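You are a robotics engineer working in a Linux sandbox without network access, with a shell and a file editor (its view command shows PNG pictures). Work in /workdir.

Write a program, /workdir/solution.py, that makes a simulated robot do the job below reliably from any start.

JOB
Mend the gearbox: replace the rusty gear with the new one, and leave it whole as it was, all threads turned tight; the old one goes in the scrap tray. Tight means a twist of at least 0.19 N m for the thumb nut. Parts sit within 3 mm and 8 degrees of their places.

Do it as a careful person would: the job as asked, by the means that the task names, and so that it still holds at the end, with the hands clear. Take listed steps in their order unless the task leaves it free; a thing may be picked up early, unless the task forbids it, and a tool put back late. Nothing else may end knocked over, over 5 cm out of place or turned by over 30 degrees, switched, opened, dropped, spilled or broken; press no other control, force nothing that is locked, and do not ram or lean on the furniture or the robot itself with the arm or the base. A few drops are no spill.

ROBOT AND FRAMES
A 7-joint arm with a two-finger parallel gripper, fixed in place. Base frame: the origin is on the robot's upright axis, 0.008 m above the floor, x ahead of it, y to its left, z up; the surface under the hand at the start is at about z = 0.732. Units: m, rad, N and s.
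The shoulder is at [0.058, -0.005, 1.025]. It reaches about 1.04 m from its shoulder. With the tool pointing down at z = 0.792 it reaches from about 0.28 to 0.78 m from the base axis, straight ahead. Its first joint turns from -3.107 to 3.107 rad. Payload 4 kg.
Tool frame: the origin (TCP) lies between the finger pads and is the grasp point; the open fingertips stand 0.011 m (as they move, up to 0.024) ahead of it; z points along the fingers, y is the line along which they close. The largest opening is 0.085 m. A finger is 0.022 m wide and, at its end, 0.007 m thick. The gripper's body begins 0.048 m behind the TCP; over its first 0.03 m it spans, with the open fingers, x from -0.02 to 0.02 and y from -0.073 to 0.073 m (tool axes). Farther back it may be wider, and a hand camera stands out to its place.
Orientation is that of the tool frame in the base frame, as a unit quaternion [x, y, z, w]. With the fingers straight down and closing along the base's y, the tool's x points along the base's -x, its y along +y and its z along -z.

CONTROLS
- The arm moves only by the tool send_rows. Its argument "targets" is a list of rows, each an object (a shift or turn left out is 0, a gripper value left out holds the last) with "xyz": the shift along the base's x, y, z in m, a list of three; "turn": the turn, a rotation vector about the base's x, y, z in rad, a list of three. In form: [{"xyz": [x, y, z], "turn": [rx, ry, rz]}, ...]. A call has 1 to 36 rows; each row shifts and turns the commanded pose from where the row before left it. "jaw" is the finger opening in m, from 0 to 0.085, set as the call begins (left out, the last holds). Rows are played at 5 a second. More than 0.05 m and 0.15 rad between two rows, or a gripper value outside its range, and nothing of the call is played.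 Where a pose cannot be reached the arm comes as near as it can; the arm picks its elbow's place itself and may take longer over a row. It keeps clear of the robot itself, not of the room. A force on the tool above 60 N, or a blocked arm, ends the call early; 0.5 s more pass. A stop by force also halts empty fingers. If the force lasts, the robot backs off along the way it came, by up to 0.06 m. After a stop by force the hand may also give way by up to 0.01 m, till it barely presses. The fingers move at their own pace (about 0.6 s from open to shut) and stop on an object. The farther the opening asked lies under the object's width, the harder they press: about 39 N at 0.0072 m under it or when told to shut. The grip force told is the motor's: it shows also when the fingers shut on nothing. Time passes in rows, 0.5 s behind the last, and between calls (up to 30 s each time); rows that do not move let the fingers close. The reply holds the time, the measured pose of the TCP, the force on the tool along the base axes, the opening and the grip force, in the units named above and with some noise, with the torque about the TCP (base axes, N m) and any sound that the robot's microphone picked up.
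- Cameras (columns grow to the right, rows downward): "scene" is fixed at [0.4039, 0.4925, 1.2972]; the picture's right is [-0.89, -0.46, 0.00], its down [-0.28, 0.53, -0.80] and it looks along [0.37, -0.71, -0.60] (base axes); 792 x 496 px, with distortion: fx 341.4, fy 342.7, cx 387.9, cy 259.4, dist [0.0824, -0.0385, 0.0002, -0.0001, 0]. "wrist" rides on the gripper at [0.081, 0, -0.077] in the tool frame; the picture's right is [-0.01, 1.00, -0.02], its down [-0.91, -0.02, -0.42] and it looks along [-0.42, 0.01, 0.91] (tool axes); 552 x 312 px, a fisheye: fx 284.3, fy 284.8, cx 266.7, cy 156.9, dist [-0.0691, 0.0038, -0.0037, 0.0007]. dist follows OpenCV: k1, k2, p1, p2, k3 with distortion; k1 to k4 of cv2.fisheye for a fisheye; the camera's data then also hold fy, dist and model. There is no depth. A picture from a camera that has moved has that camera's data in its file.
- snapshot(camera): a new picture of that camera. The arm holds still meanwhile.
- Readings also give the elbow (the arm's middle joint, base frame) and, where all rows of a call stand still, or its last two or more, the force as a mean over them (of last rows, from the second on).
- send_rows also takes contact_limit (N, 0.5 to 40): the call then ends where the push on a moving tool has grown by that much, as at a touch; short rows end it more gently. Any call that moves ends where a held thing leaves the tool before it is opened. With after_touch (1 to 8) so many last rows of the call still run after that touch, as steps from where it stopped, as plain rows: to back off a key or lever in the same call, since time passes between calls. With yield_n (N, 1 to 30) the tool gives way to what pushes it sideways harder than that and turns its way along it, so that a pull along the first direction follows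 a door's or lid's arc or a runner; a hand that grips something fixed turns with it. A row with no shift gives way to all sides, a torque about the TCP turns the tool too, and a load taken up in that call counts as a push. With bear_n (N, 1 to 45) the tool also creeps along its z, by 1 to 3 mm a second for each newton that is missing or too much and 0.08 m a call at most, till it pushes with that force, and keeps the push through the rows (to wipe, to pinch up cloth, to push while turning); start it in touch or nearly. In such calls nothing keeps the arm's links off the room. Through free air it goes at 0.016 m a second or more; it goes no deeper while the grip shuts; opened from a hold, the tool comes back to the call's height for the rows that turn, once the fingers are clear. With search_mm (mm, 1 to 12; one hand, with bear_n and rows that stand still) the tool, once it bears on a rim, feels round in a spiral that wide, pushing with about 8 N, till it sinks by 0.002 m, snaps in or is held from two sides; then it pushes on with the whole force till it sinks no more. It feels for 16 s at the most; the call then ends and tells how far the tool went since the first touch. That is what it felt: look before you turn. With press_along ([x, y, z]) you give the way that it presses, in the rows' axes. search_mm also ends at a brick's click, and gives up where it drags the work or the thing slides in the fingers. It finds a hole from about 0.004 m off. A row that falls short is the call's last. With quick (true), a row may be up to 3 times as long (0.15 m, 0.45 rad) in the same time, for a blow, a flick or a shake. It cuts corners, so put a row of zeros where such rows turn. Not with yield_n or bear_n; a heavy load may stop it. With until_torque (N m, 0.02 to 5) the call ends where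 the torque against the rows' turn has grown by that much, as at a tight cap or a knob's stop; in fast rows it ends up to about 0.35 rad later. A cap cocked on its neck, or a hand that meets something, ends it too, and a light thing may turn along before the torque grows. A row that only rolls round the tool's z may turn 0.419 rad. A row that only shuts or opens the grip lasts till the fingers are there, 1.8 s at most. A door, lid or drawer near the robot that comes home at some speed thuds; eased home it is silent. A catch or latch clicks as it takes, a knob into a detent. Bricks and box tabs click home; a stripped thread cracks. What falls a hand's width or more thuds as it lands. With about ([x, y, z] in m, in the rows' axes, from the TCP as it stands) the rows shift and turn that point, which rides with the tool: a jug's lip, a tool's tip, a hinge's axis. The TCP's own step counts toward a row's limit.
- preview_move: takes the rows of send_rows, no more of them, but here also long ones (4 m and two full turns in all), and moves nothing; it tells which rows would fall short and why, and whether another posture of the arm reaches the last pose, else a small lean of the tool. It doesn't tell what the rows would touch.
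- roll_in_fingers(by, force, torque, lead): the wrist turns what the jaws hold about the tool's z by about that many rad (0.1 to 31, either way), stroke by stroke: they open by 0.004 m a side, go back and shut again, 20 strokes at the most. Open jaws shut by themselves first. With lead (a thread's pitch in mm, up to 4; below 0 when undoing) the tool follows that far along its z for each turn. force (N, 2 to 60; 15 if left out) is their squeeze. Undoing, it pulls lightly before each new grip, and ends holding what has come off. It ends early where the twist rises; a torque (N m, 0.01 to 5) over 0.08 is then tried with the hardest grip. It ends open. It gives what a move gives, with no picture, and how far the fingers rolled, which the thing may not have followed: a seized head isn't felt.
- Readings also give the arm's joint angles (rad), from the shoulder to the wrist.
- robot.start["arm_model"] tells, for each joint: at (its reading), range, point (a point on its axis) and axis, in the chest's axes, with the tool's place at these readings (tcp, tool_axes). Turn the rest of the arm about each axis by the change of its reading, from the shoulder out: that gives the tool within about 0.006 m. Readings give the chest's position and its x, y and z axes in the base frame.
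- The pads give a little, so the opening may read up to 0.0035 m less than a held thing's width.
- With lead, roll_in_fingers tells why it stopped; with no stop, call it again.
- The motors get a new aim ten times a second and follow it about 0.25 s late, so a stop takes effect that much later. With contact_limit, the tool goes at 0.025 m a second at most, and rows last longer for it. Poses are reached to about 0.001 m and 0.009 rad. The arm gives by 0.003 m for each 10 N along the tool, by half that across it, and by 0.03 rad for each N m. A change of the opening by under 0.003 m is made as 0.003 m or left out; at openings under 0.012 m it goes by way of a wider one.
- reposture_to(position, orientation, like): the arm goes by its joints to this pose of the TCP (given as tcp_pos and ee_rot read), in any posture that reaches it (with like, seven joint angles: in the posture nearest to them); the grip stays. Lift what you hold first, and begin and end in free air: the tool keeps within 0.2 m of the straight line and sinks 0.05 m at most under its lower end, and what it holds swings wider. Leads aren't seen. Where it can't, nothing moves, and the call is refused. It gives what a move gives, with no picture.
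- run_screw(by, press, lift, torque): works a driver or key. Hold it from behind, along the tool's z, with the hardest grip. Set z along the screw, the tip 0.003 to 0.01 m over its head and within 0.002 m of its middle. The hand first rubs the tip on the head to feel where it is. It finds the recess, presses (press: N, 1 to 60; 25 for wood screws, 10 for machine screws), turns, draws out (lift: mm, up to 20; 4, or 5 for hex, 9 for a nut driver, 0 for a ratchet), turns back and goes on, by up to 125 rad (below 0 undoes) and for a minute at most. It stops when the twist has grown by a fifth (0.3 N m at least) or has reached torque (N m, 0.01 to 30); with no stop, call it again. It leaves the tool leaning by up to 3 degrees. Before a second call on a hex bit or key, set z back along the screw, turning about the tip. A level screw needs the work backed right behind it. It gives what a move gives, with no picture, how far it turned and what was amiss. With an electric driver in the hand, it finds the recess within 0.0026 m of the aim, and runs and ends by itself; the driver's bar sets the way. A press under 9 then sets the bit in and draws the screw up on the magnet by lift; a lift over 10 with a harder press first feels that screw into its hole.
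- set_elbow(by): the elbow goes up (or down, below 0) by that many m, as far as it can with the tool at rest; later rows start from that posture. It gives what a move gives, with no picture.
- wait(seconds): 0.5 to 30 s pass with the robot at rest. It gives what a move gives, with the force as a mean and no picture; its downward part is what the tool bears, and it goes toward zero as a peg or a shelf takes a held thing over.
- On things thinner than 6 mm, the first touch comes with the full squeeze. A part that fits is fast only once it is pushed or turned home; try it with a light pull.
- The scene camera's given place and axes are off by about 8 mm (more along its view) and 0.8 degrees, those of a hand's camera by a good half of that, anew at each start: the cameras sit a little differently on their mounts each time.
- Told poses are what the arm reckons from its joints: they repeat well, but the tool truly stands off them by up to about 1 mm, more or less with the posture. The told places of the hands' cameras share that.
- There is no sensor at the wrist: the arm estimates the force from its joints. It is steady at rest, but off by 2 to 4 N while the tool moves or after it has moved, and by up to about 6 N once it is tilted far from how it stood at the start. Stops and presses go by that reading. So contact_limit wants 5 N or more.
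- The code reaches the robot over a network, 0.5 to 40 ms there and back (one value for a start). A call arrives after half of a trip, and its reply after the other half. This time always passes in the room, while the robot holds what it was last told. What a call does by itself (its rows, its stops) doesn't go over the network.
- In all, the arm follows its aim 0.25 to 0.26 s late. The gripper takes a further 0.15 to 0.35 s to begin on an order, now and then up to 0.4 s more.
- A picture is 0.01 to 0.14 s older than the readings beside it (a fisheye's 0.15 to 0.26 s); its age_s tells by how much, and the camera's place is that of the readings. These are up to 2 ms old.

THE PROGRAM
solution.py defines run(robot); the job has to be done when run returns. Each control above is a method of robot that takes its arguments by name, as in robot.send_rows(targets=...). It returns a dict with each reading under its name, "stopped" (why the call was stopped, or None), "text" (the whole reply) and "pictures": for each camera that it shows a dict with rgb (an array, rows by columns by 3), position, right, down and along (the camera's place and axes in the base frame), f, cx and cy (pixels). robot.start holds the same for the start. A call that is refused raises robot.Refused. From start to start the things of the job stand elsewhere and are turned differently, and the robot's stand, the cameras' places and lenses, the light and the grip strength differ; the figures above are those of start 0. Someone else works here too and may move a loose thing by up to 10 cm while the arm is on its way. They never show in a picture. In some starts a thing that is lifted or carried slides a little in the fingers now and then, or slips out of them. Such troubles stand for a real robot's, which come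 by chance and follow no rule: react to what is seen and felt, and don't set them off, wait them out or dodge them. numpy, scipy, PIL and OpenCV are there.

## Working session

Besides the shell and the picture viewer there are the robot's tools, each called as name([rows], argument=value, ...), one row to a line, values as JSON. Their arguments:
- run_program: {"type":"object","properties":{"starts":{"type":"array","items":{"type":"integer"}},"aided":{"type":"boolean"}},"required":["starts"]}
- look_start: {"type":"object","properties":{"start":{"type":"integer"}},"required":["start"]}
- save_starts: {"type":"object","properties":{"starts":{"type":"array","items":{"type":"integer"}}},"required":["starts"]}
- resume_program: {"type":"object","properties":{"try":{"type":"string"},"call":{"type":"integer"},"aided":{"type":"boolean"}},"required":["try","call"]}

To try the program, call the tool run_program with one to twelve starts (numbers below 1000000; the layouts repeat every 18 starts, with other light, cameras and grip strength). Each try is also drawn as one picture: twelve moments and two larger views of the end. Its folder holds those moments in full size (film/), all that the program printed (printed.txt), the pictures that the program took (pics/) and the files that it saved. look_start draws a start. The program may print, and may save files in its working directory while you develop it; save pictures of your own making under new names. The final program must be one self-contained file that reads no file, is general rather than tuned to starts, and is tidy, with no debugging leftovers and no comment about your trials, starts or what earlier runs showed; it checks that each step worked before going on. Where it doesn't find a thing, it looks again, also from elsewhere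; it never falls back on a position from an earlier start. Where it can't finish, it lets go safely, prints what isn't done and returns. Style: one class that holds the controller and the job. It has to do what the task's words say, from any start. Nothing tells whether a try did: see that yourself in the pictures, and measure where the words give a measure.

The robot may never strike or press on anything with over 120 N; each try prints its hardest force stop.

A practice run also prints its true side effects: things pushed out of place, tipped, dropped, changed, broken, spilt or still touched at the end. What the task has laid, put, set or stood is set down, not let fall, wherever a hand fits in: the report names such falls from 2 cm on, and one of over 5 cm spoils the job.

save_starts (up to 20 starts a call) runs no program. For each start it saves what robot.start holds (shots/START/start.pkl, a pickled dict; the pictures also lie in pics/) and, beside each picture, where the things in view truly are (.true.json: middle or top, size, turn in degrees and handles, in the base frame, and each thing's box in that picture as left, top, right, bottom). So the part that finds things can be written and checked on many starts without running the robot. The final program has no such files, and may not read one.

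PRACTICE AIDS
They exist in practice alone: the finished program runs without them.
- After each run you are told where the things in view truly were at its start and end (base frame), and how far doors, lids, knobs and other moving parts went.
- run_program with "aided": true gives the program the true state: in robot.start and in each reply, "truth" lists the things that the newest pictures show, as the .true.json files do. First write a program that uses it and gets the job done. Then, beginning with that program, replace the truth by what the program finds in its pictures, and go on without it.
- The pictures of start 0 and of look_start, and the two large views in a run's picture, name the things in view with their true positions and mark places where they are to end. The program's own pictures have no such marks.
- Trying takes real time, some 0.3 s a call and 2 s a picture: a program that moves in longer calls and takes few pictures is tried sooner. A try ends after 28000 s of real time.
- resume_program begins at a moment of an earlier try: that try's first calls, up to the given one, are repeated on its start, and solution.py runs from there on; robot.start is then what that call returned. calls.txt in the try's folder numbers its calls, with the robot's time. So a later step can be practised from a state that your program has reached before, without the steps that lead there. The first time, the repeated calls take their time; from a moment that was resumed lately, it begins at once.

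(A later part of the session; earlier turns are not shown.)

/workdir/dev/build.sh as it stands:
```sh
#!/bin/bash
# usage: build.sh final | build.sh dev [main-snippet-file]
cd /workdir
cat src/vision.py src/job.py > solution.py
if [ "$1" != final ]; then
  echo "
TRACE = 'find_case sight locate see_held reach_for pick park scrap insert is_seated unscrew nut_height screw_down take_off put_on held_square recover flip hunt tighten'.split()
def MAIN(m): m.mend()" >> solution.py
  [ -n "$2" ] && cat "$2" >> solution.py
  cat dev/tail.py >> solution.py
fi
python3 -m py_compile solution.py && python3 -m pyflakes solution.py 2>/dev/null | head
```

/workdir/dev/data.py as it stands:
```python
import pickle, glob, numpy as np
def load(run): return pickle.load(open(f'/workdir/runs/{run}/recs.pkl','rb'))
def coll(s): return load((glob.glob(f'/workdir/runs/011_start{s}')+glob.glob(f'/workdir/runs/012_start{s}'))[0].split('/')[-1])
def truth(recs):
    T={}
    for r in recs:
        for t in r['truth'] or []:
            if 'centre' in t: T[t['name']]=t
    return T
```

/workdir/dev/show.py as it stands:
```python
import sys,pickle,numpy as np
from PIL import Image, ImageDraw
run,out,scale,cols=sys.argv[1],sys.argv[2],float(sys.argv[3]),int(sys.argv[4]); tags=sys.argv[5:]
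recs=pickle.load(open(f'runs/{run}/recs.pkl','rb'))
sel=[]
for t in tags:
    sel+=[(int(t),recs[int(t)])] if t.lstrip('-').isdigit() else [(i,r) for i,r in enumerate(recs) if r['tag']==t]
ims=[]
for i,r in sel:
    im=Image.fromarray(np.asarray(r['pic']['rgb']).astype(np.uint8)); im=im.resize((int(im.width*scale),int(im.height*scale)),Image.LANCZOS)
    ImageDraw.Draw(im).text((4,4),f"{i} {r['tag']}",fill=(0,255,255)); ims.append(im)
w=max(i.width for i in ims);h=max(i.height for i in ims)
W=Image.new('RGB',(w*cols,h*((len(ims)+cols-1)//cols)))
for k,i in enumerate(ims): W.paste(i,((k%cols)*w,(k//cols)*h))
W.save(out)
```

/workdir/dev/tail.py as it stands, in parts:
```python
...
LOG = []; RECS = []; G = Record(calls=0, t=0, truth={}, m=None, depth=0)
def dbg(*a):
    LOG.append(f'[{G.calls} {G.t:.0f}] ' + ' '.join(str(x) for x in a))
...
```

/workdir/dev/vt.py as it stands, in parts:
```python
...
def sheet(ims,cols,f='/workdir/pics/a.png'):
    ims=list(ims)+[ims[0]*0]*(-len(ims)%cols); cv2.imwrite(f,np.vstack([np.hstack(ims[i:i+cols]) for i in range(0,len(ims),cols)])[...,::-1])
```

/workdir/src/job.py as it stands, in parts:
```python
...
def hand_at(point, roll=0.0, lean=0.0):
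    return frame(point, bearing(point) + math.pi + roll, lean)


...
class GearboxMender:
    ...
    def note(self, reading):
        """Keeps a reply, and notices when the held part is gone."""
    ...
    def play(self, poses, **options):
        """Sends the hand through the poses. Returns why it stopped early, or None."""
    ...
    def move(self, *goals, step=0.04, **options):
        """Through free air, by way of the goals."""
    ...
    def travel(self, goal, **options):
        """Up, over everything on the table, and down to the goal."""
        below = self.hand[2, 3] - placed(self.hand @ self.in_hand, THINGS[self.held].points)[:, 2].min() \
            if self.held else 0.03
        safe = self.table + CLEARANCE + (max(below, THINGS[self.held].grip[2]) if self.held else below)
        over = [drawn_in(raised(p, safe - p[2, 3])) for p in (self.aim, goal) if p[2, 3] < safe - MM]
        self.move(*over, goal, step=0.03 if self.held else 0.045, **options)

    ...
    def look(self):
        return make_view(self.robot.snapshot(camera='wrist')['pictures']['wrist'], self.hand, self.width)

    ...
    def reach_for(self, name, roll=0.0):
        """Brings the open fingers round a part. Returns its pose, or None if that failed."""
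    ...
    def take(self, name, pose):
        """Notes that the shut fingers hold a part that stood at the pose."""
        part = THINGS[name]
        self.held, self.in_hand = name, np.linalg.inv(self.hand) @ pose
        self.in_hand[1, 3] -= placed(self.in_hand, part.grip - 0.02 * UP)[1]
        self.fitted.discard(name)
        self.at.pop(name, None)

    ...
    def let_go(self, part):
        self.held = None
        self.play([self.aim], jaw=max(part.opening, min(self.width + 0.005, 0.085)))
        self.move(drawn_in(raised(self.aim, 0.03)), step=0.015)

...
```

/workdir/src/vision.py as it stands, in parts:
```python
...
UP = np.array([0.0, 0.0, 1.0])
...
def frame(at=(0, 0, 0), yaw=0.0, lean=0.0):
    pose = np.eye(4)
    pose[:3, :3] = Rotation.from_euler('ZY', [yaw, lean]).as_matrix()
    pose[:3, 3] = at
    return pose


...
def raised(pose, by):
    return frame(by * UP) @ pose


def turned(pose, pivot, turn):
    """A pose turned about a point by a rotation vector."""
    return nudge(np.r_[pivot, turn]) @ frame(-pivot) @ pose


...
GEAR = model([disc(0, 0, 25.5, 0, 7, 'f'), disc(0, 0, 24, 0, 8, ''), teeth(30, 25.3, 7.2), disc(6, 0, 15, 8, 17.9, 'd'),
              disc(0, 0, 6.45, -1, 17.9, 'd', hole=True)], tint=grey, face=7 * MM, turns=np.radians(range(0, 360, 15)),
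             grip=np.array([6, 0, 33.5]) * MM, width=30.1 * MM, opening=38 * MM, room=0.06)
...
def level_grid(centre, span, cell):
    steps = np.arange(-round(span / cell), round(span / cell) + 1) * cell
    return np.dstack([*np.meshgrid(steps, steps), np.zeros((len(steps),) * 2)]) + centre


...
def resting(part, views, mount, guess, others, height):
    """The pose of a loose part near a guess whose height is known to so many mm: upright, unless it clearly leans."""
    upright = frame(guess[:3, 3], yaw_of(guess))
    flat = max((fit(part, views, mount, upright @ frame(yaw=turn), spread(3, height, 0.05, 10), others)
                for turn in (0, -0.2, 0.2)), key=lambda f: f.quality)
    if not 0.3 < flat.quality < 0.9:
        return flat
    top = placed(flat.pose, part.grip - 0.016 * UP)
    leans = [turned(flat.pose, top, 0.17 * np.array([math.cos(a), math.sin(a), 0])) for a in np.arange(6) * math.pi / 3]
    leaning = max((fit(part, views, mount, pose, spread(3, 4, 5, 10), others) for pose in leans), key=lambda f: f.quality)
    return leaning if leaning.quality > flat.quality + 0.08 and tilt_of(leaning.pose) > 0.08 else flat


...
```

View /workdir/pics/a.png

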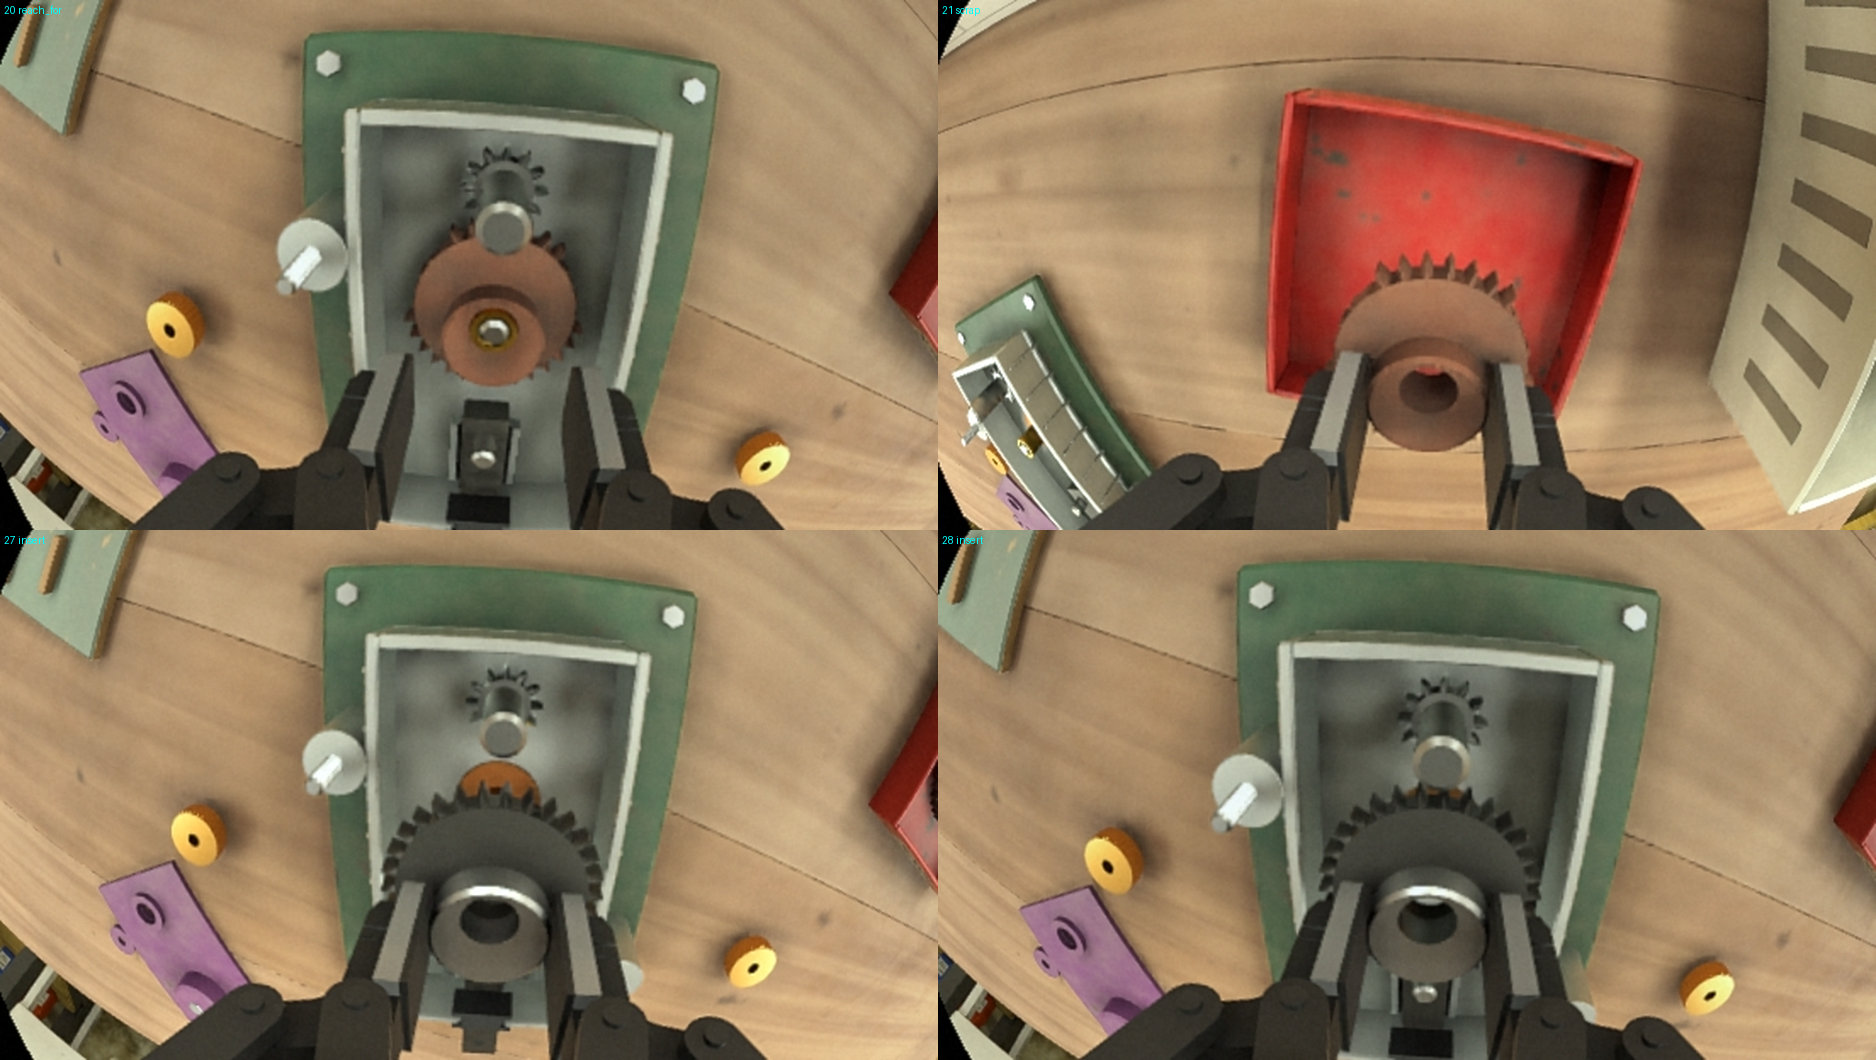

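View /workdir/pics/b.png

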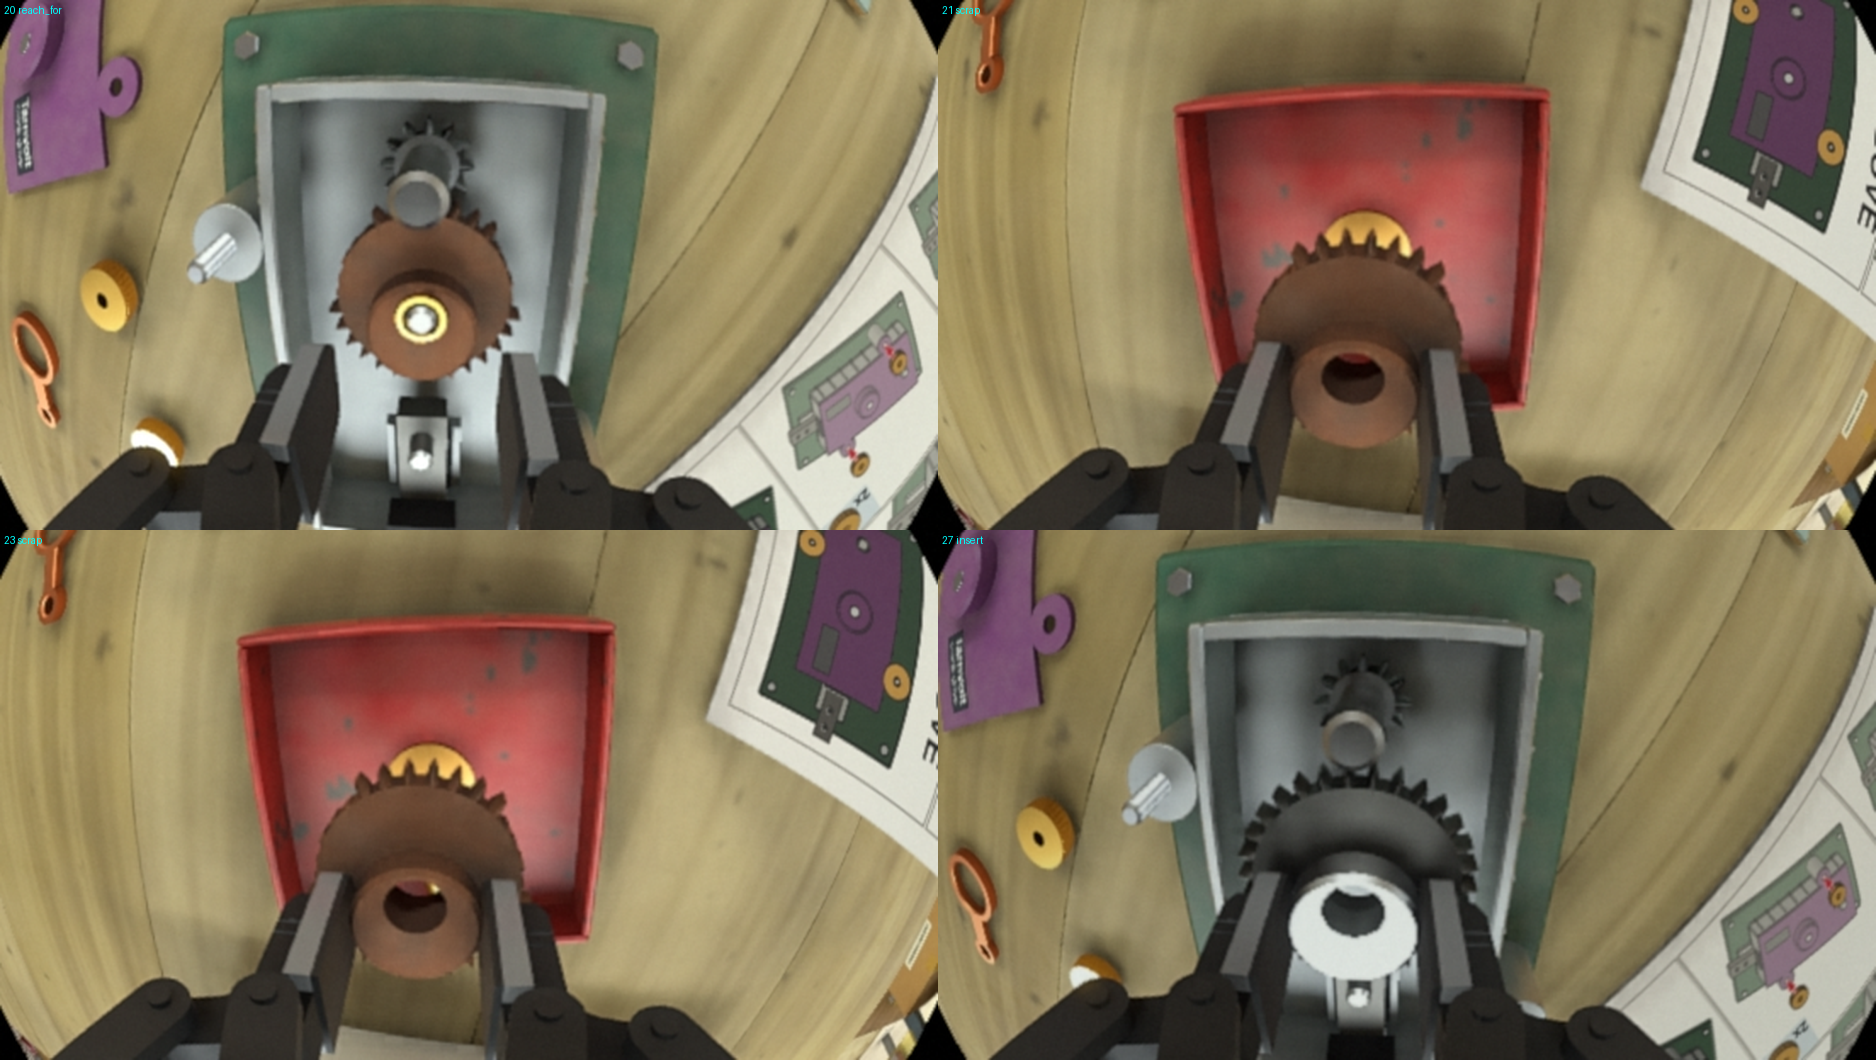

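```bash
cd /workdir && cat > dev/t7.py <<'E'
from vt import *
# leaflet crops from survey views
ims=[]
for s in (7,3,16):
    R=load(f'016_start{s}')
    for i in (1,3):
        ims.append(cv2.resize(np.asarray(R[i]['pic']['rgb']).astype(np.uint8),None,fx=1.7,fy=1.7,interpolation=cv2.INTER_CUBIC))
sheet(ims,2)
for s in (10,5,16,2,7):
    R=load(f'016_start{s}'); print(s,[(t['name'],t['centre'],t['tilt'],t['foot_top_z']) for t in R[-1]['truth'] if t['name'] in('thrust washer','gear bush','rusty gear')])
print([t for t in R[3]['truth'] if 'leaf' in t['name']])
E
python3 dev/t7.py; ls runs/016_start0 runs/016_start0/film; cat runs/016_start0/printed.txt | head
```

```text
10 [('gear bush', [0.684, -0.106, 0.808], 0, [0.798, 0.818]), ('rusty gear', [0.684, -0.106, 0.807], 0, [0.798, 0.816])]
5 [('gear bush', [0.725, -0.006, 0.811], 0, [0.801, 0.821]), ('rusty gear', [0.725, -0.006, 0.81], 0, [0.801, 0.819])]
16 [('gear bush', [0.669, -0.094, 0.804], 0, [0.794, 0.814]), ('rusty gear', [0.669, -0.094, 0.803], 0, [0.794, 0.812])]
2 [('gear bush', [0.835, -0.071, 0.806], 14, [0.794, 0.818]), ('rusty gear', [0.835, -0.071, 0.805], 14, [0.787, 0.823])]
7 [('gear bush', [0.686, -0.254, 0.814], 0, [0.804, 0.824]), ('rusty gear', [0.686, -0.254, 0.813], 0, [0.804, 0.823])]
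[{'name': 'gearbox leaflet', 'centre': [0.926, 0.015, 0.879], 'size': [0.42, 0.193, 0.265], 'yaw': -97.0, 'tilt': 0, 'foot_top_z': [0.746, 1.012]}]
runs/016_start0:
calls.txt
film
film.png
log.txt
pics
printed.txt
recs.pkl
solution.py

runs/016_start0/film:
00_0s.png
01_20s.png
02_54s.png
03_75s.png
04_95s.png
05_122s.png
06_155s.png
07_187s.png
08_234s.png
09_282s.png
10_336s.png
11_374s.png
done: find the gearbox, the new gear and the tray
the first nut slipped out of the fingers
done: take the first nut off
done: take the second nut off
done: take the cover off
done: take the rod off
 ~~~~~~^^
  File "solution.py", line 1045, in mend
    self.persist(to_do[0][1])
    ~~~~~~~~~~~~^^^^^^^^^^^^^
```

View /workdir/pics/a.png

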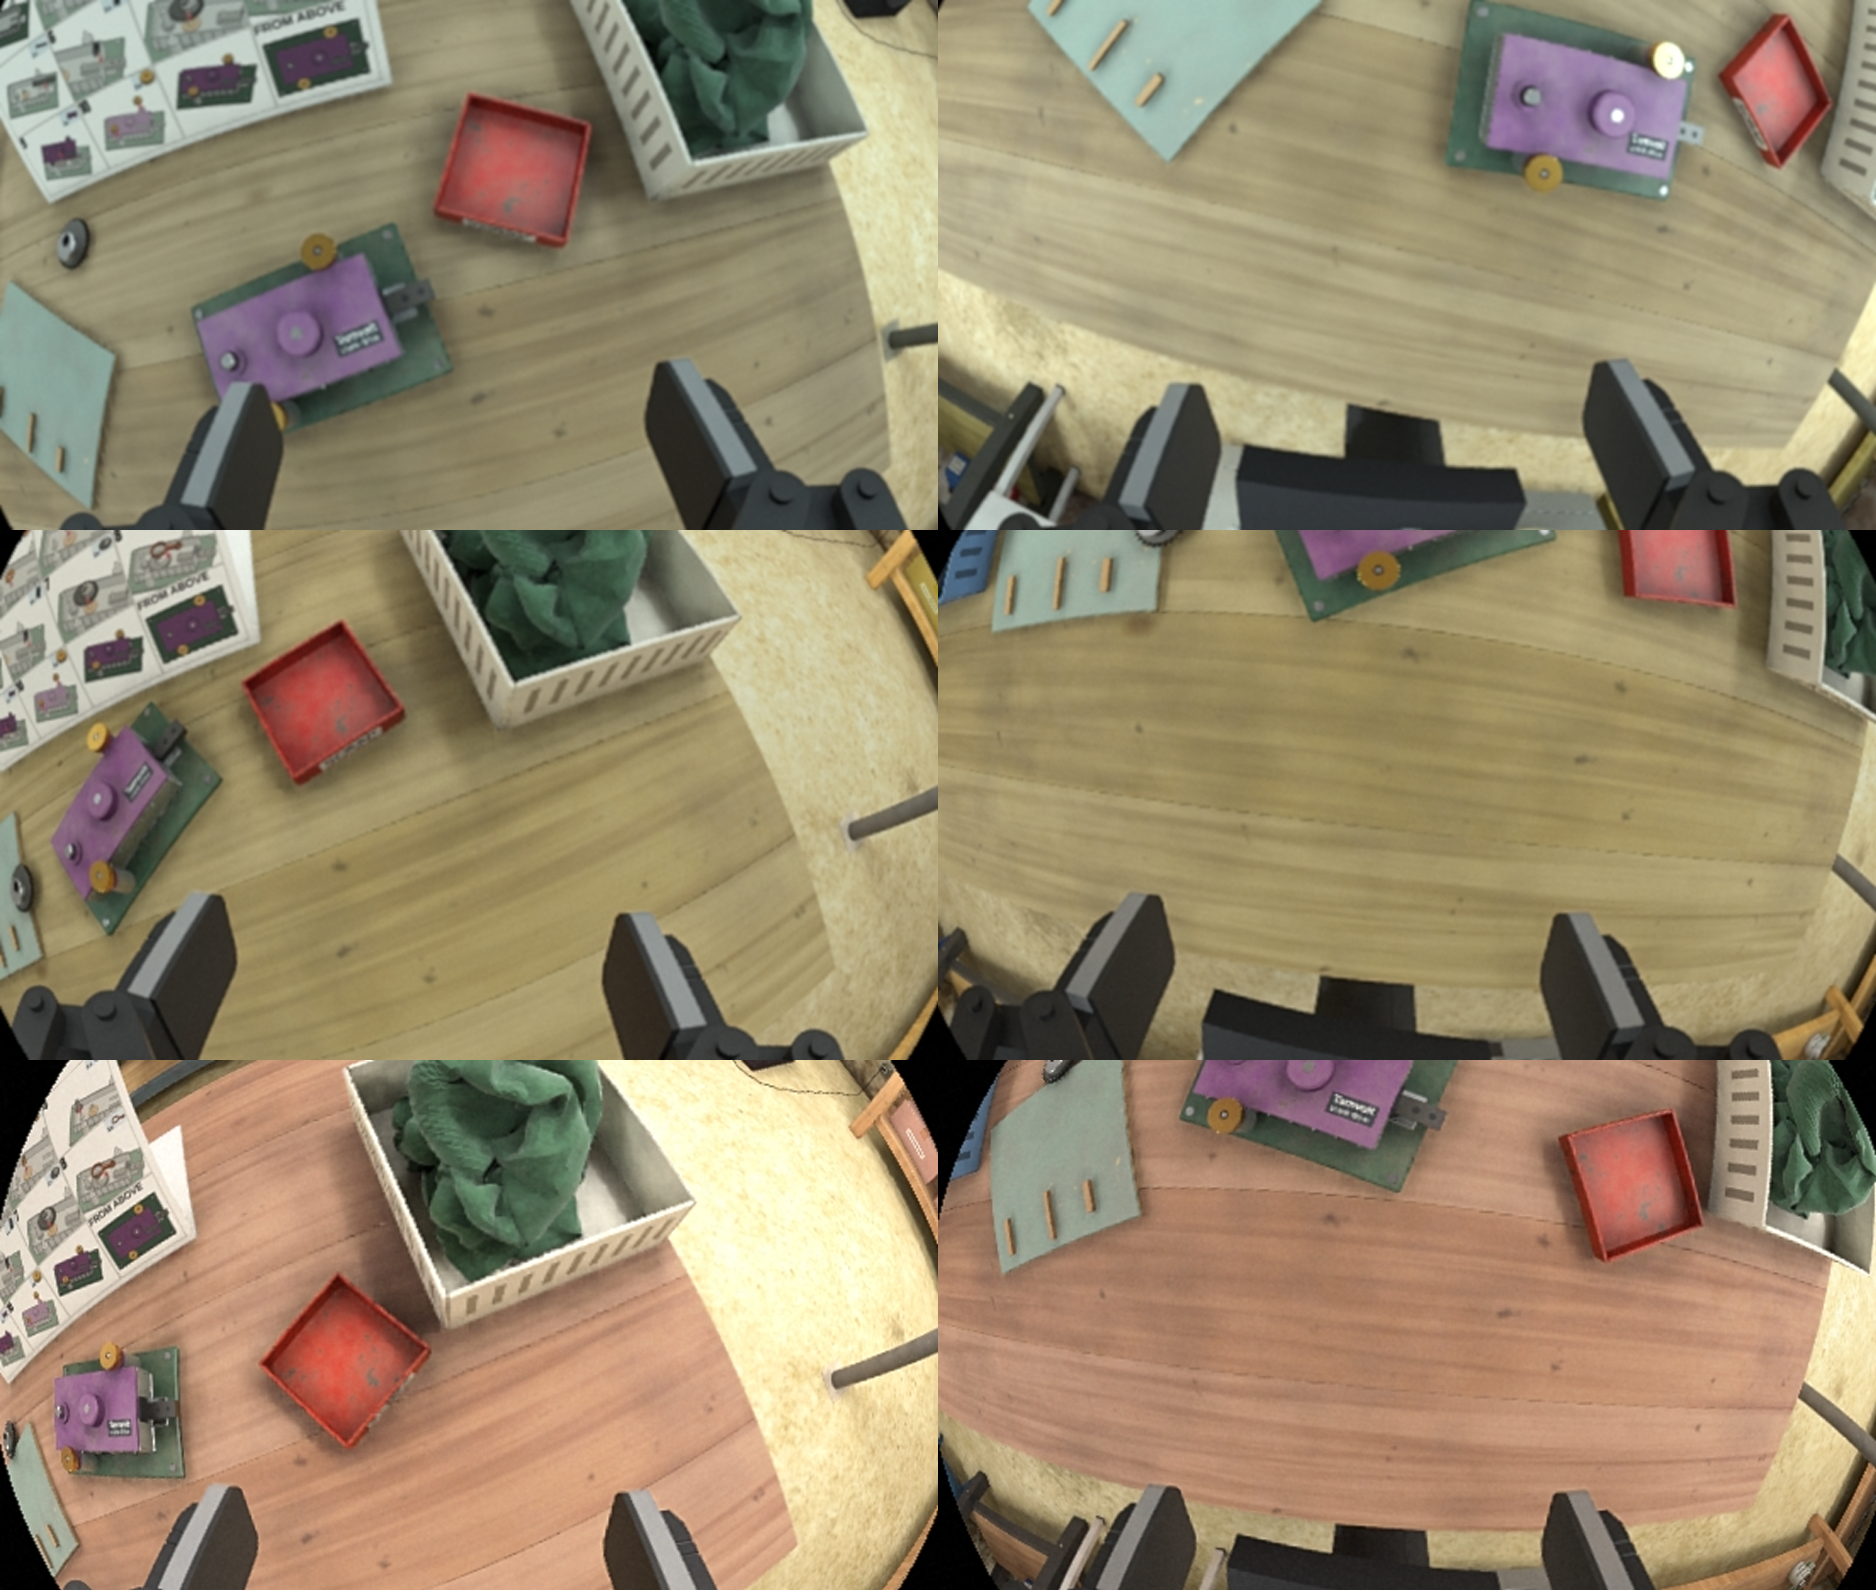

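```bash
cd /workdir && sed -i 's/top = placed(flat.pose, part.grip - 0.016 \* UP)/top = placed(flat.pose, part.points[:, 2].max() * UP)/' src/vision.py && sed -n '105,120p' runs/016_start10/calls.txt | cut -c1-150; grep -n ">pick \['old" runs/016_start*/log.txt; cat > dev/restore.py <<'E'
"""usage: restore.py run call -> prints a snippet that restores the program's state at that call"""
import sys,pickle,numpy as np
R=pickle.load(open(f'/workdir/runs/{sys.argv[1]}/recs.pkl','rb')); call=int(sys.argv[2])
r=[r for r in R if r['call']>call][0]
a=lambda x:'np.array(%r)'%(np.round(x,7).tolist(),)
print('def RESTORE(m):')
print('    m.case=%s; m.mount=%s; m.table=m.case[2,3]; m.fitted=%r'%(a(r['case']),a(r['mount']),r['fitted']))
print('    m.at={%s}'%', '.join('%r:%s'%(k,a(v)) for k,v in r['at'].items()))
print('    m.grid=level_grid(m.case[:3,3],.45,.005); m.bare=(m.grid[...,0]>.33)&(m.grid[...,0]<m.case[0,3]+.03)&(abs(m.grid[...,1]-m.case[1,3])<.22)')
print('    G.calls=%d'%call)
E
cat > dev/m2.py <<'E'
def TR(tag=''):
    G.m.look(); dbg('TRUTH', tag, [(t['name'], t['centre'], t['tilt']) for t in G.truth if t['name'] in ('thrust washer', 'gear bush', 'rusty gear')]); print(LOG[-1])
def MAIN(m):
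    RESTORE(m)
    pose = m.reach_for('old gear'); m.play([m.aim], jaw=0.0); m.take('old gear', pose)
    m.move(raised(m.aim, 0.008), step=0.004); TR('up8')
    for k in range(8):
        m.note(m.robot.wait(seconds=2 if k < 4 else 10)); TR('wait')
    m.move(raised(m.aim, 0.007), step=0.004); TR('up15')
    m.note(m.robot.wait(seconds=10)); TR('wait')
    m.move(raised(m.aim, -0.015), step=0.004); m.let_go(GEAR); m.fitted.add('old gear'); TR('down')
    m.travel(hand_at([0.5, 0.1, 0.95]), jaw=0.085)
    for y in (0.06, 0.15, 0.25):
        for z in (0.86, 0.95):
            m.move(frame([0.70 + (z - .86) * .5, y, z], math.pi + 0.1, 1.3)); m.look()
E
python3 dev/restore.py 016_start10 109 > dev/r.py; cat dev/r.py dev/m2.py > dev/s.py; dev/build.sh dev dev/s.py
```

```text
105 344.4 s send_rows
106 344.4 s snapshot
107 346.3 s send_rows
108 349.1 s send_rows
109 350.2 s send_rows
110 352.0 s send_rows
111 355.7 s send_rows
112 355.7 s snapshot
113 357.4 s send_rows
114 359.9 s send_rows
115 361.2 s send_rows
116 363.8 s send_rows
117 368.3 s send_rows
118 368.4 s snapshot
runs/016_start0/log.txt:216:[108 355] >pick ['old gear'] 
runs/016_start10/log.txt:178:[110 352] >pick ['old gear'] 
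runs/016_start14/log.txt:178:[110 350] >pick ['old gear'] 
runs/016_start16/log.txt:213:[109 367] >pick ['old gear'] 
runs/016_start2/log.txt:172:[110 370] >pick ['old gear'] 
runs/016_start3/log.txt:171:[109 369] >pick ['old gear'] 
runs/016_start5/log.txt:172:[110 370] >pick ['old gear'] 
runs/016_start7/log.txt:172:[110 358] >pick ['old gear'] 
```

```bash
cd /workdir && python3 dev/restore.py 016_start10 110 > dev/r.py; cat dev/r.py dev/m2.py > dev/s.py; dev/build.sh dev dev/s.py; cut -c1-200 dev/r.py
```

```text
def RESTORE(m):
    m.case=np.array([[-0.0126619, 0.9999198, 0.000155, 0.5534077], [-0.9999198, -0.0126619, -5.19e-05, 0.0984771], [-4.99e-05, -0.0001557, 1.0, 0.7389009], [0.0, 0.0, 0.0, 1.0]]); m.mount=np.array([[0
    m.at={'tray':np.array([[0.6259093, -0.7798958, -4e-06, 0.6839574], [0.7798958, 0.6259093, 5.54e-05, -0.104702], [-4.07e-05, -3.78e-05, 1.0, 0.7385228], [0.0, 0.0, 0.0, 1.0]]), 'new gear':np.array(
    m.grid=level_grid(m.case[:3,3],.45,.005); m.bare=(m.grid[...,0]>.33)&(m.grid[...,0]<m.case[0,3]+.03)&(abs(m.grid[...,1]-m.case[1,3])<.22)
    G.calls=110
```

resume_program(try="016_start10", call=110, aided=true)

```text
start 10: the program ran to its end; ended at 450 s after 44 calls; force stops 0; side effects: none; picture: runs/017_start10/film.png
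truly, at the start (base frame, m): gear case middle [0.554, 0.098, 0.77], turned -91.0 degrees; gear middle [0.593, 0.32, 0.757], turned 92.0 degrees; drive pinion middle [0.555, 0.155, 0.779], turned -91.0 degrees; drive slider middle [0.553, 0.033, 0.766], turned -91.0 degrees; gear case cover middle [0.554, 0.103, 0.791], turned -91.0 degrees; thumb nut middle [0.505, 0.139, 0.793], turned -91.0 degrees; thumb nut middle [0.603, 0.057, 0.793], turned -91.0 degrees; scrap tray top [0.684, -0.105, 0.743], turned -39.0 degrees; gear board middle [0.589, 0.411, 0.748], turned -84.0 degrees
truly, at the end (base frame, m): gear case middle [0.554, 0.098, 0.77], turned -91.0 degrees; gear middle [0.593, 0.32, 0.757], turned 92.0 degrees; drive pinion middle [0.555, 0.155, 0.779], turned -91.0 degrees; connecting rod middle [0.482, -0.092, 0.743], turned -114.0 degrees; gear case cover middle [0.382, 0.213, 0.749], turned -69.0 degrees; thumb nut middle [0.429, 0.098, 0.747], turned 115.0 degrees; thumb nut middle [0.428, 0.028, 0.747], turned 119.0 degrees; scrap tray top [0.684, -0.105, 0.743], turned -39.0 degrees; gearbox leaflet middle [0.873, 0.19, 0.872], turned -83.0 degrees; gear board middle [0.589, 0.411, 0.748], turned -84.0 degrees; scrap tray middle [0.684, -0.105, 0.752], turned -39.0 degrees
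[117 363] TRUTH up8 [('gear bush', [0.554, 0.118, 0.776], 0), ('rusty gear', [0.554, 0.118, 0.775], 0)]
[119 366] TRUTH wait [('gear bush', [0.554, 0.118, 0.776], 0), ('rusty gear', [0.554, 0.118, 0.775], 0)]
[121 368] TRUTH wait [('gear bush', [0.554, 0.118, 0.776], 0), ('rusty gear', [0.554, 0.118, 0.775], 0)]
[123 371] TRUTH wait [('gear bush', [0.554, 0.118, 0.776], 0), ('rusty gear', [0.554, 0.118, 0.775], 0)]
[125 373] TRUTH wait [('gear bush', [0.554, 0.118, 0.776], 0), ('rusty gear', [0.554, 0.118, 0.775], 0)]
[127 384] TRUTH wait [('gear bush', [0.554, 0.118, 0.776], 0), ('rusty gear', [0.554, 0.118, 0.775], 0)]
[129 394] TRUTH wait [('gear bush', [0.554, 0.118, 0.776], 0), ('rusty gear', [0.554, 0.118, 0.775], 0)]
[131 405] TRUTH wait [('gear bush', [0.554, 0.118, 0.776], 0), ('rusty gear', [0.554, 0.118, 0.775], 0)]
[133 416] TRUTH wait [('gear bush', [0.554, 0.118, 0.768], 0), ('rusty gear', [0.554, 0.118, 0.775], 0)]
[135 417] TRUTH up15 [('gear bush', [0.554, 0.118, 0.768], 0), ('rusty gear', [0.554, 0.118, 0.782], 0)]
[137 428] TRUTH wait [('gear bush', [0.554, 0.118, 0.768], 0), ('rusty gear', [0.554, 0.118, 0.782], 0)]
[141 433] TRUTH down [('gear bush', [0.554, 0.118, 0.768], 0), ('rusty gear', [0.554, 0.118, 0.767], 0)]
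sim 449.9 real 139 calls 154
```

```bash
cd /workdir && python3 dev/show.py 017_start10 pics/a.png 1.7 2 -6 -5 -4 -3 -2 -1; grep -n "wait" runs/017_start10/log.txt | cut -c1-250 | sed -n '13,18p'
```

```text
30:[130 405]    wait 0 {'seconds': 10} p [553.9, 112.5, 799.3] aimerr [-0.2, -0.2, -0.1] f [2.2, -1.4, -1.9] tz 0.04 w 0.0299 j3,7 -0.08 1.269 
32:[131 405] TRUTH wait [('gear bush', [0.554, 0.118, 0.776], 0), ('rusty gear', [0.554, 0.118, 0.775], 0)]
33:[132 416]    wait 0 {'seconds': 10} p [553.9, 112.6, 799.4] aimerr [-0.2, -0.1, -0.0] f [2.3, -1.5, -1.7] tz 0.05 w 0.0299 j3,7 -0.08 1.269 
35:[133 416] TRUTH wait [('gear bush', [0.554, 0.118, 0.768], 0), ('rusty gear', [0.554, 0.118, 0.775], 0)]
39:[136 428]    wait 0 {'seconds': 10} p [554.2, 113.2, 806.3] aimerr [0.1, 0.4, -0.1] f [1.3, -2.0, -1.7] tz -0.02 w 0.0299 j3,7 -0.082 1.269 
41:[137 428] TRUTH wait [('gear bush', [0.554, 0.118, 0.768], 0), ('rusty gear', [0.554, 0.118, 0.782], 0)]
```

View /workdir/pics/a.png

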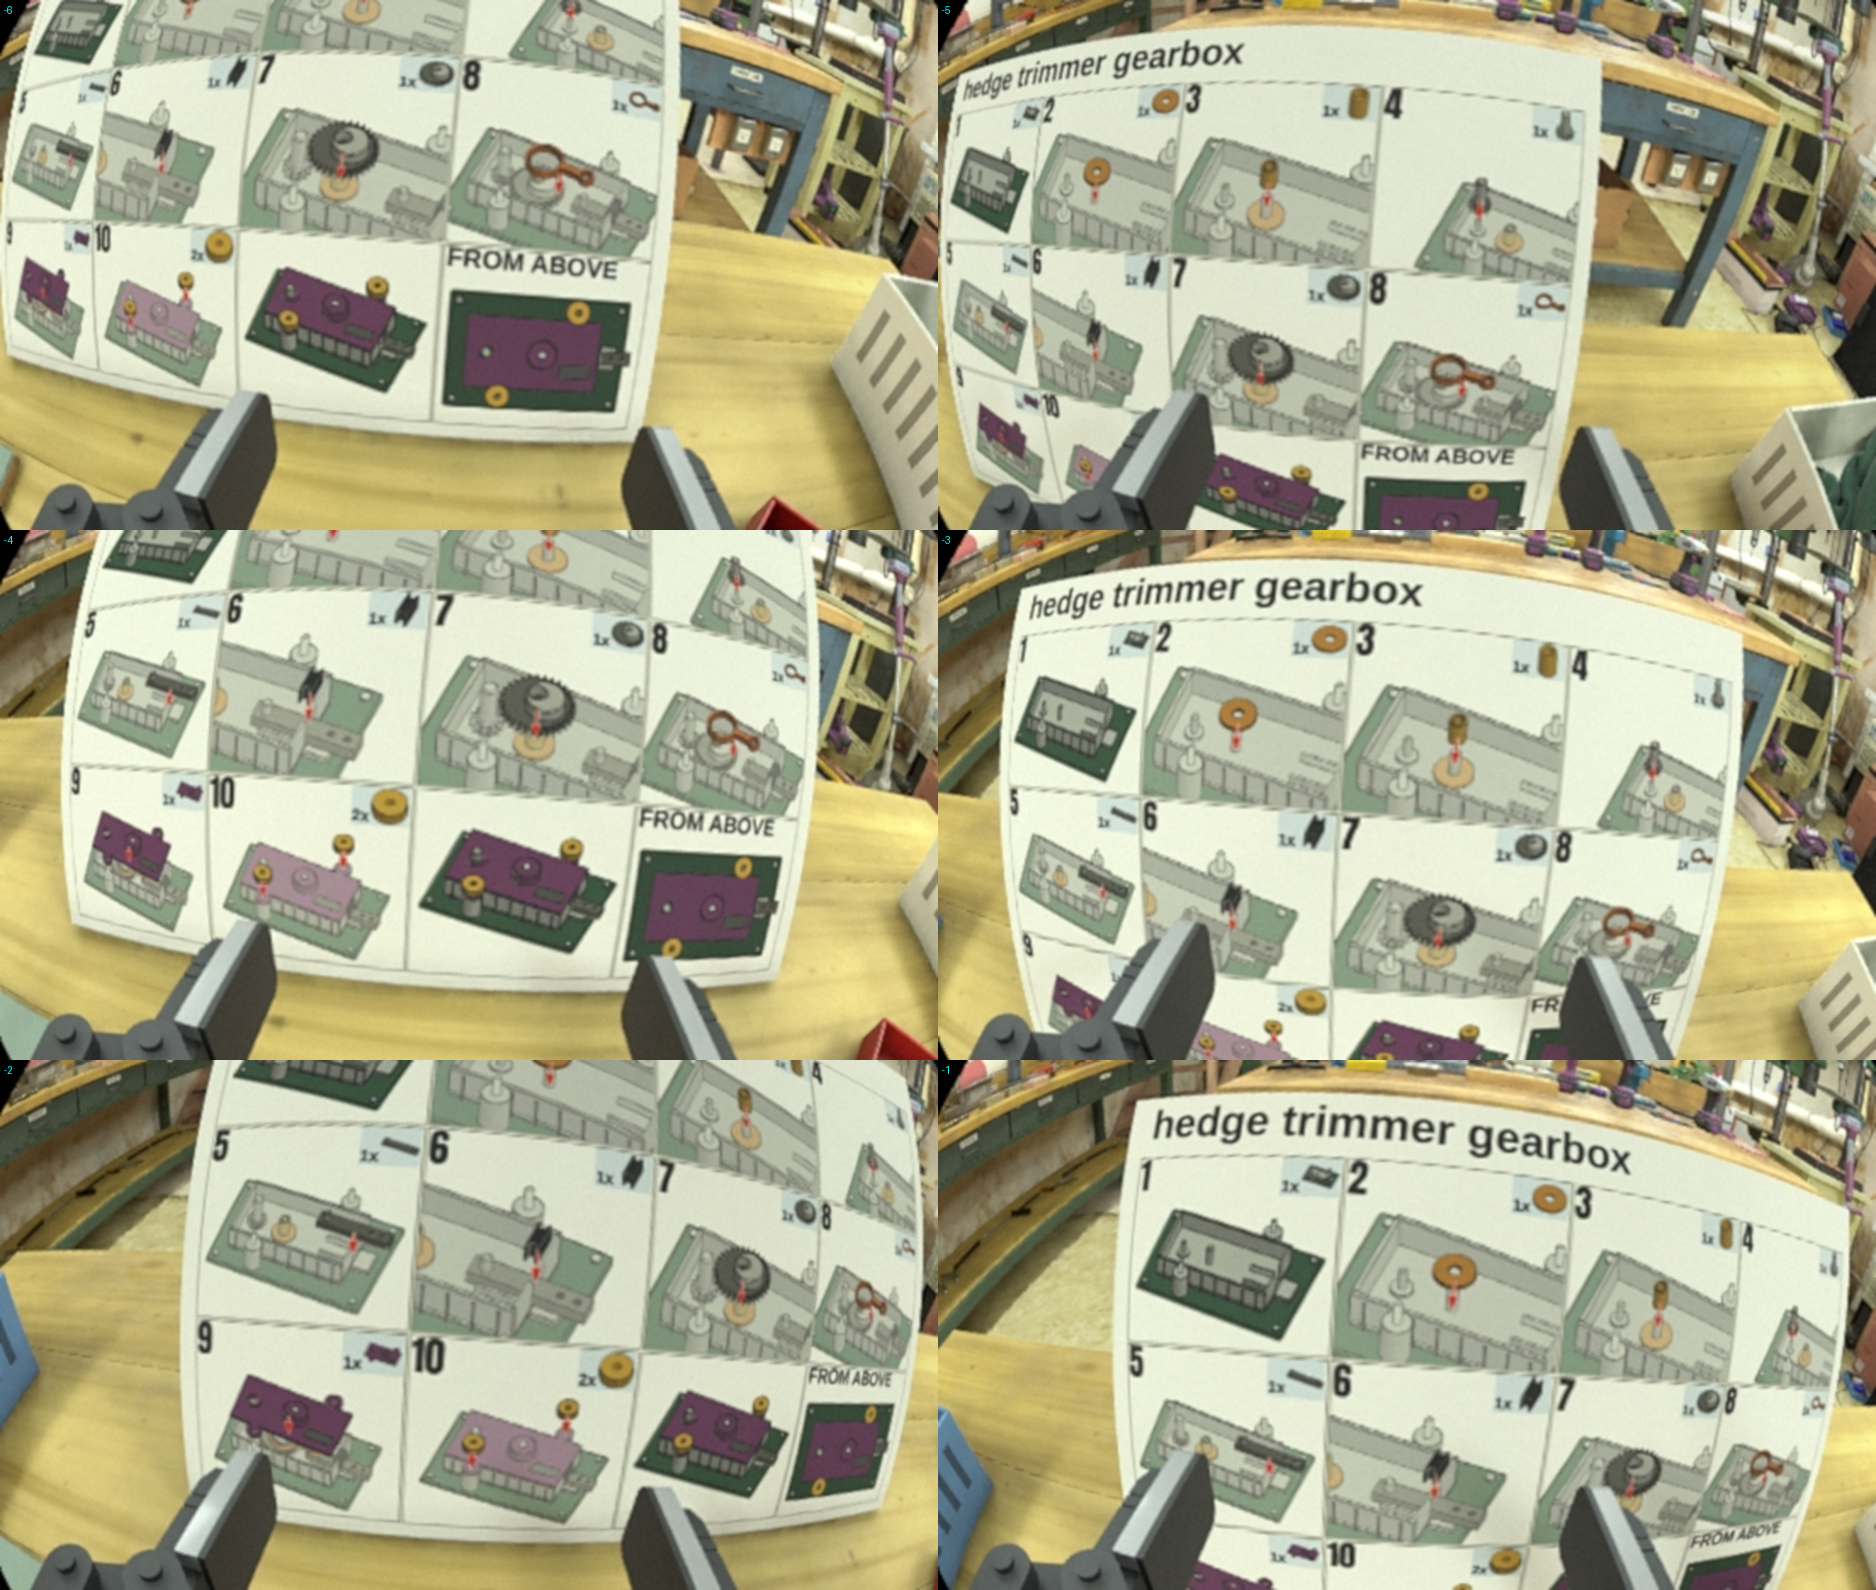

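```bash
cd /workdir && cat > dev/m2.py <<'E'
def TR(tag=''):
    G.m.look(); dbg('TRUTH', tag, [(t['name'], t['centre'], t['tilt'], t['yaw']) for t in G.truth if t['name'] in ('thrust washer', 'gear bush', 'rusty gear')], G.m.reading['contact_force']); print(LOG[-1])
def MAIN(m):
    RESTORE(m)
    pose = m.reach_for('old gear'); m.play([m.aim], jaw=0.0); m.take('old gear', pose)
    m.move(raised(m.aim, 0.011), step=0.004); TR('up11')
    a = m.aim; bore = (m.hand @ m.in_hand)[:3, 3]
    m.play([raised(a, d) for d in (0.005, -0.005) * 5] + [a]); TR('bob')
    m.play([raised(a, d) for d in (0.007, -0.007) * 5] + [a], quick=True); TR('quick bob')
    m.play([turned(a, bore, d * UP) for d in (0.2, -0.2) * 4] + [a], quick=True); TR('twist')
    m.play([frame((0.0015 * math.cos(k), 0.0015 * math.sin(k), 0)) @ a for k in range(13)] + [a]); TR('orbit')
    m.play([turned(a, bore, 0.05 * np.array([math.cos(k), math.sin(k), 0])) for k in range(13)] + [a]); TR('rock')
    m.move(raised(m.aim, 0.04), step=0.004); TR('up')
    m.move(frame((-0.04, -0.0, 0)) @ m.aim @ frame((0.04, 0, 0)), step=0.01); TR('aside')
E
cat dev/r.py dev/m2.py > dev/s.py; dev/build.sh dev dev/s.py
```

```text
(no output)
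```

resume_program(try="016_start10", call=110, aided=true)

```text
start 10: the program ran to its end; ended at 384 s after 21 calls; force stops 0; side effects: gb gear old is still touched; picture: runs/018_start10/film.png
truly, at the start (base frame, m): gear case middle [0.554, 0.098, 0.77], turned -91.0 degrees; gear middle [0.593, 0.32, 0.757], turned 92.0 degrees; drive pinion middle [0.555, 0.155, 0.779], turned -91.0 degrees; drive slider middle [0.553, 0.033, 0.766], turned -91.0 degrees; gear case cover middle [0.554, 0.103, 0.791], turned -91.0 degrees; thumb nut middle [0.505, 0.139, 0.793], turned -91.0 degrees; thumb nut middle [0.603, 0.057, 0.793], turned -91.0 degrees; scrap tray top [0.684, -0.105, 0.743], turned -39.0 degrees; gear board middle [0.589, 0.411, 0.748], turned -84.0 degrees
truly, at the end (base frame, m): gear case middle [0.554, 0.098, 0.77], turned -91.0 degrees; thrust washer middle [0.554, 0.118, 0.757], turned -90.0 degrees; gear bush middle [0.554, 0.118, 0.768], turned -118.0 degrees; gear middle [0.593, 0.32, 0.757], turned 92.0 degrees; drive pinion middle [0.555, 0.155, 0.779], turned -91.0 degrees; drive slider middle [0.553, 0.033, 0.766], turned -91.0 degrees; connecting rod middle [0.482, -0.092, 0.743], turned -114.0 degrees; slider wiper middle [0.553, 0.031, 0.774], turned -91.0 degrees; gear case cover middle [0.382, 0.213, 0.749], turned -69.0 degrees; thumb nut middle [0.429, 0.098, 0.747], turned 115.0 degrees; thumb nut middle [0.428, 0.028, 0.747], turned 119.0 degrees; rusty gear middle [0.514, 0.078, 0.818], turned -88.0 degrees; scrap tray middle [0.684, -0.105, 0.752], turned -39.0 degrees; gear board middle [0.589, 0.411, 0.748], turned -84.0 degrees; gearbox leaflet middle [0.873, 0.19, 0.872],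 turned -83.0 degrees
[117 363] TRUTH up11 [('gear bush', [0.554, 0.118, 0.779], 0, -91.0), ('rusty gear', [0.554, 0.118, 0.778], 0, -91.0)] [1.4, -1.4, -3.0]
[119 366] TRUTH bob [('gear bush', [0.554, 0.118, 0.779], 0, -91.0), ('rusty gear', [0.554, 0.118, 0.778], 0, -91.0)] [2.7, -3.3, -1.4]
[121 369] TRUTH quick bob [('gear bush', [0.555, 0.118, 0.774], 0, -91.0), ('rusty gear', [0.554, 0.118, 0.778], 0, -91.0)] [1.1, 0.5, -2.7]
[123 372] TRUTH twist [('gear bush', [0.554, 0.118, 0.768], 0, -96.0), ('rusty gear', [0.554, 0.118, 0.779], 0, -91.0)] [0.9, -1.2, -2.1]
[125 375] TRUTH orbit [('gear bush', [0.554, 0.118, 0.768], 1, -90.0), ('rusty gear', [0.554, 0.118, 0.779], 0, -91.0)] [2.4, -1.0, 0.1]
[127 378] TRUTH rock [('gear bush', [0.554, 0.118, 0.769], 2, -90.0), ('rusty gear', [0.554, 0.118, 0.779], 1, -91.0)] [3.5, -3.2, -0.6]
[129 382] TRUTH up [('thrust washer', [0.554, 0.118, 0.757], 0, -90.0), ('gear bush', [0.554, 0.119, 0.809], 1, -89.0), ('rusty gear', [0.554, 0.118, 0.819], 1, -91.0)] [1.1, -0.3, 0.2]
[131 384] TRUTH aside [('thrust washer', [0.554, 0.118, 0.757], 0, -90.0), ('gear bush', [0.554, 0.118, 0.768], 0, -118.0), ('rusty gear', [0.514, 0.078, 0.818], 3, -88.0)] [2.7, -1.2, -0.8]
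sim 384.2 real 68 calls 131
```

```bash
cd /workdir && cat > dev/m2.py <<'E'
def TR(tag=''):
    G.m.look(); dbg('TRUTH', tag, [(t['name'], t['centre'], t['tilt'], t['yaw']) for t in G.truth if t['name'] in ('thrust washer', 'gear bush', 'rusty gear')], G.m.reading['contact_force']); print(LOG[-1])
def MAIN(m):
    RESTORE(m)
    pose = m.reach_for('old gear'); m.play([m.aim], jaw=0.0); m.take('old gear', pose)
    m.move(raised(m.aim, 0.026), step=0.004); TR('up26')
    m.move(raised(m.aim, 0.02), step=0.004); TR('up46')
    for k in range(9):
        m.note(m.robot.wait(seconds=3 if k < 3 else 15)); TR('wait')
    a = m.aim
    m.play([raised(a, d) for d in (0.007, -0.007) * 5] + [a], quick=True); TR('quick bob')
E
cat dev/r.py dev/m2.py > dev/s.py; dev/build.sh dev dev/s.py
```

```text
(no output)
```

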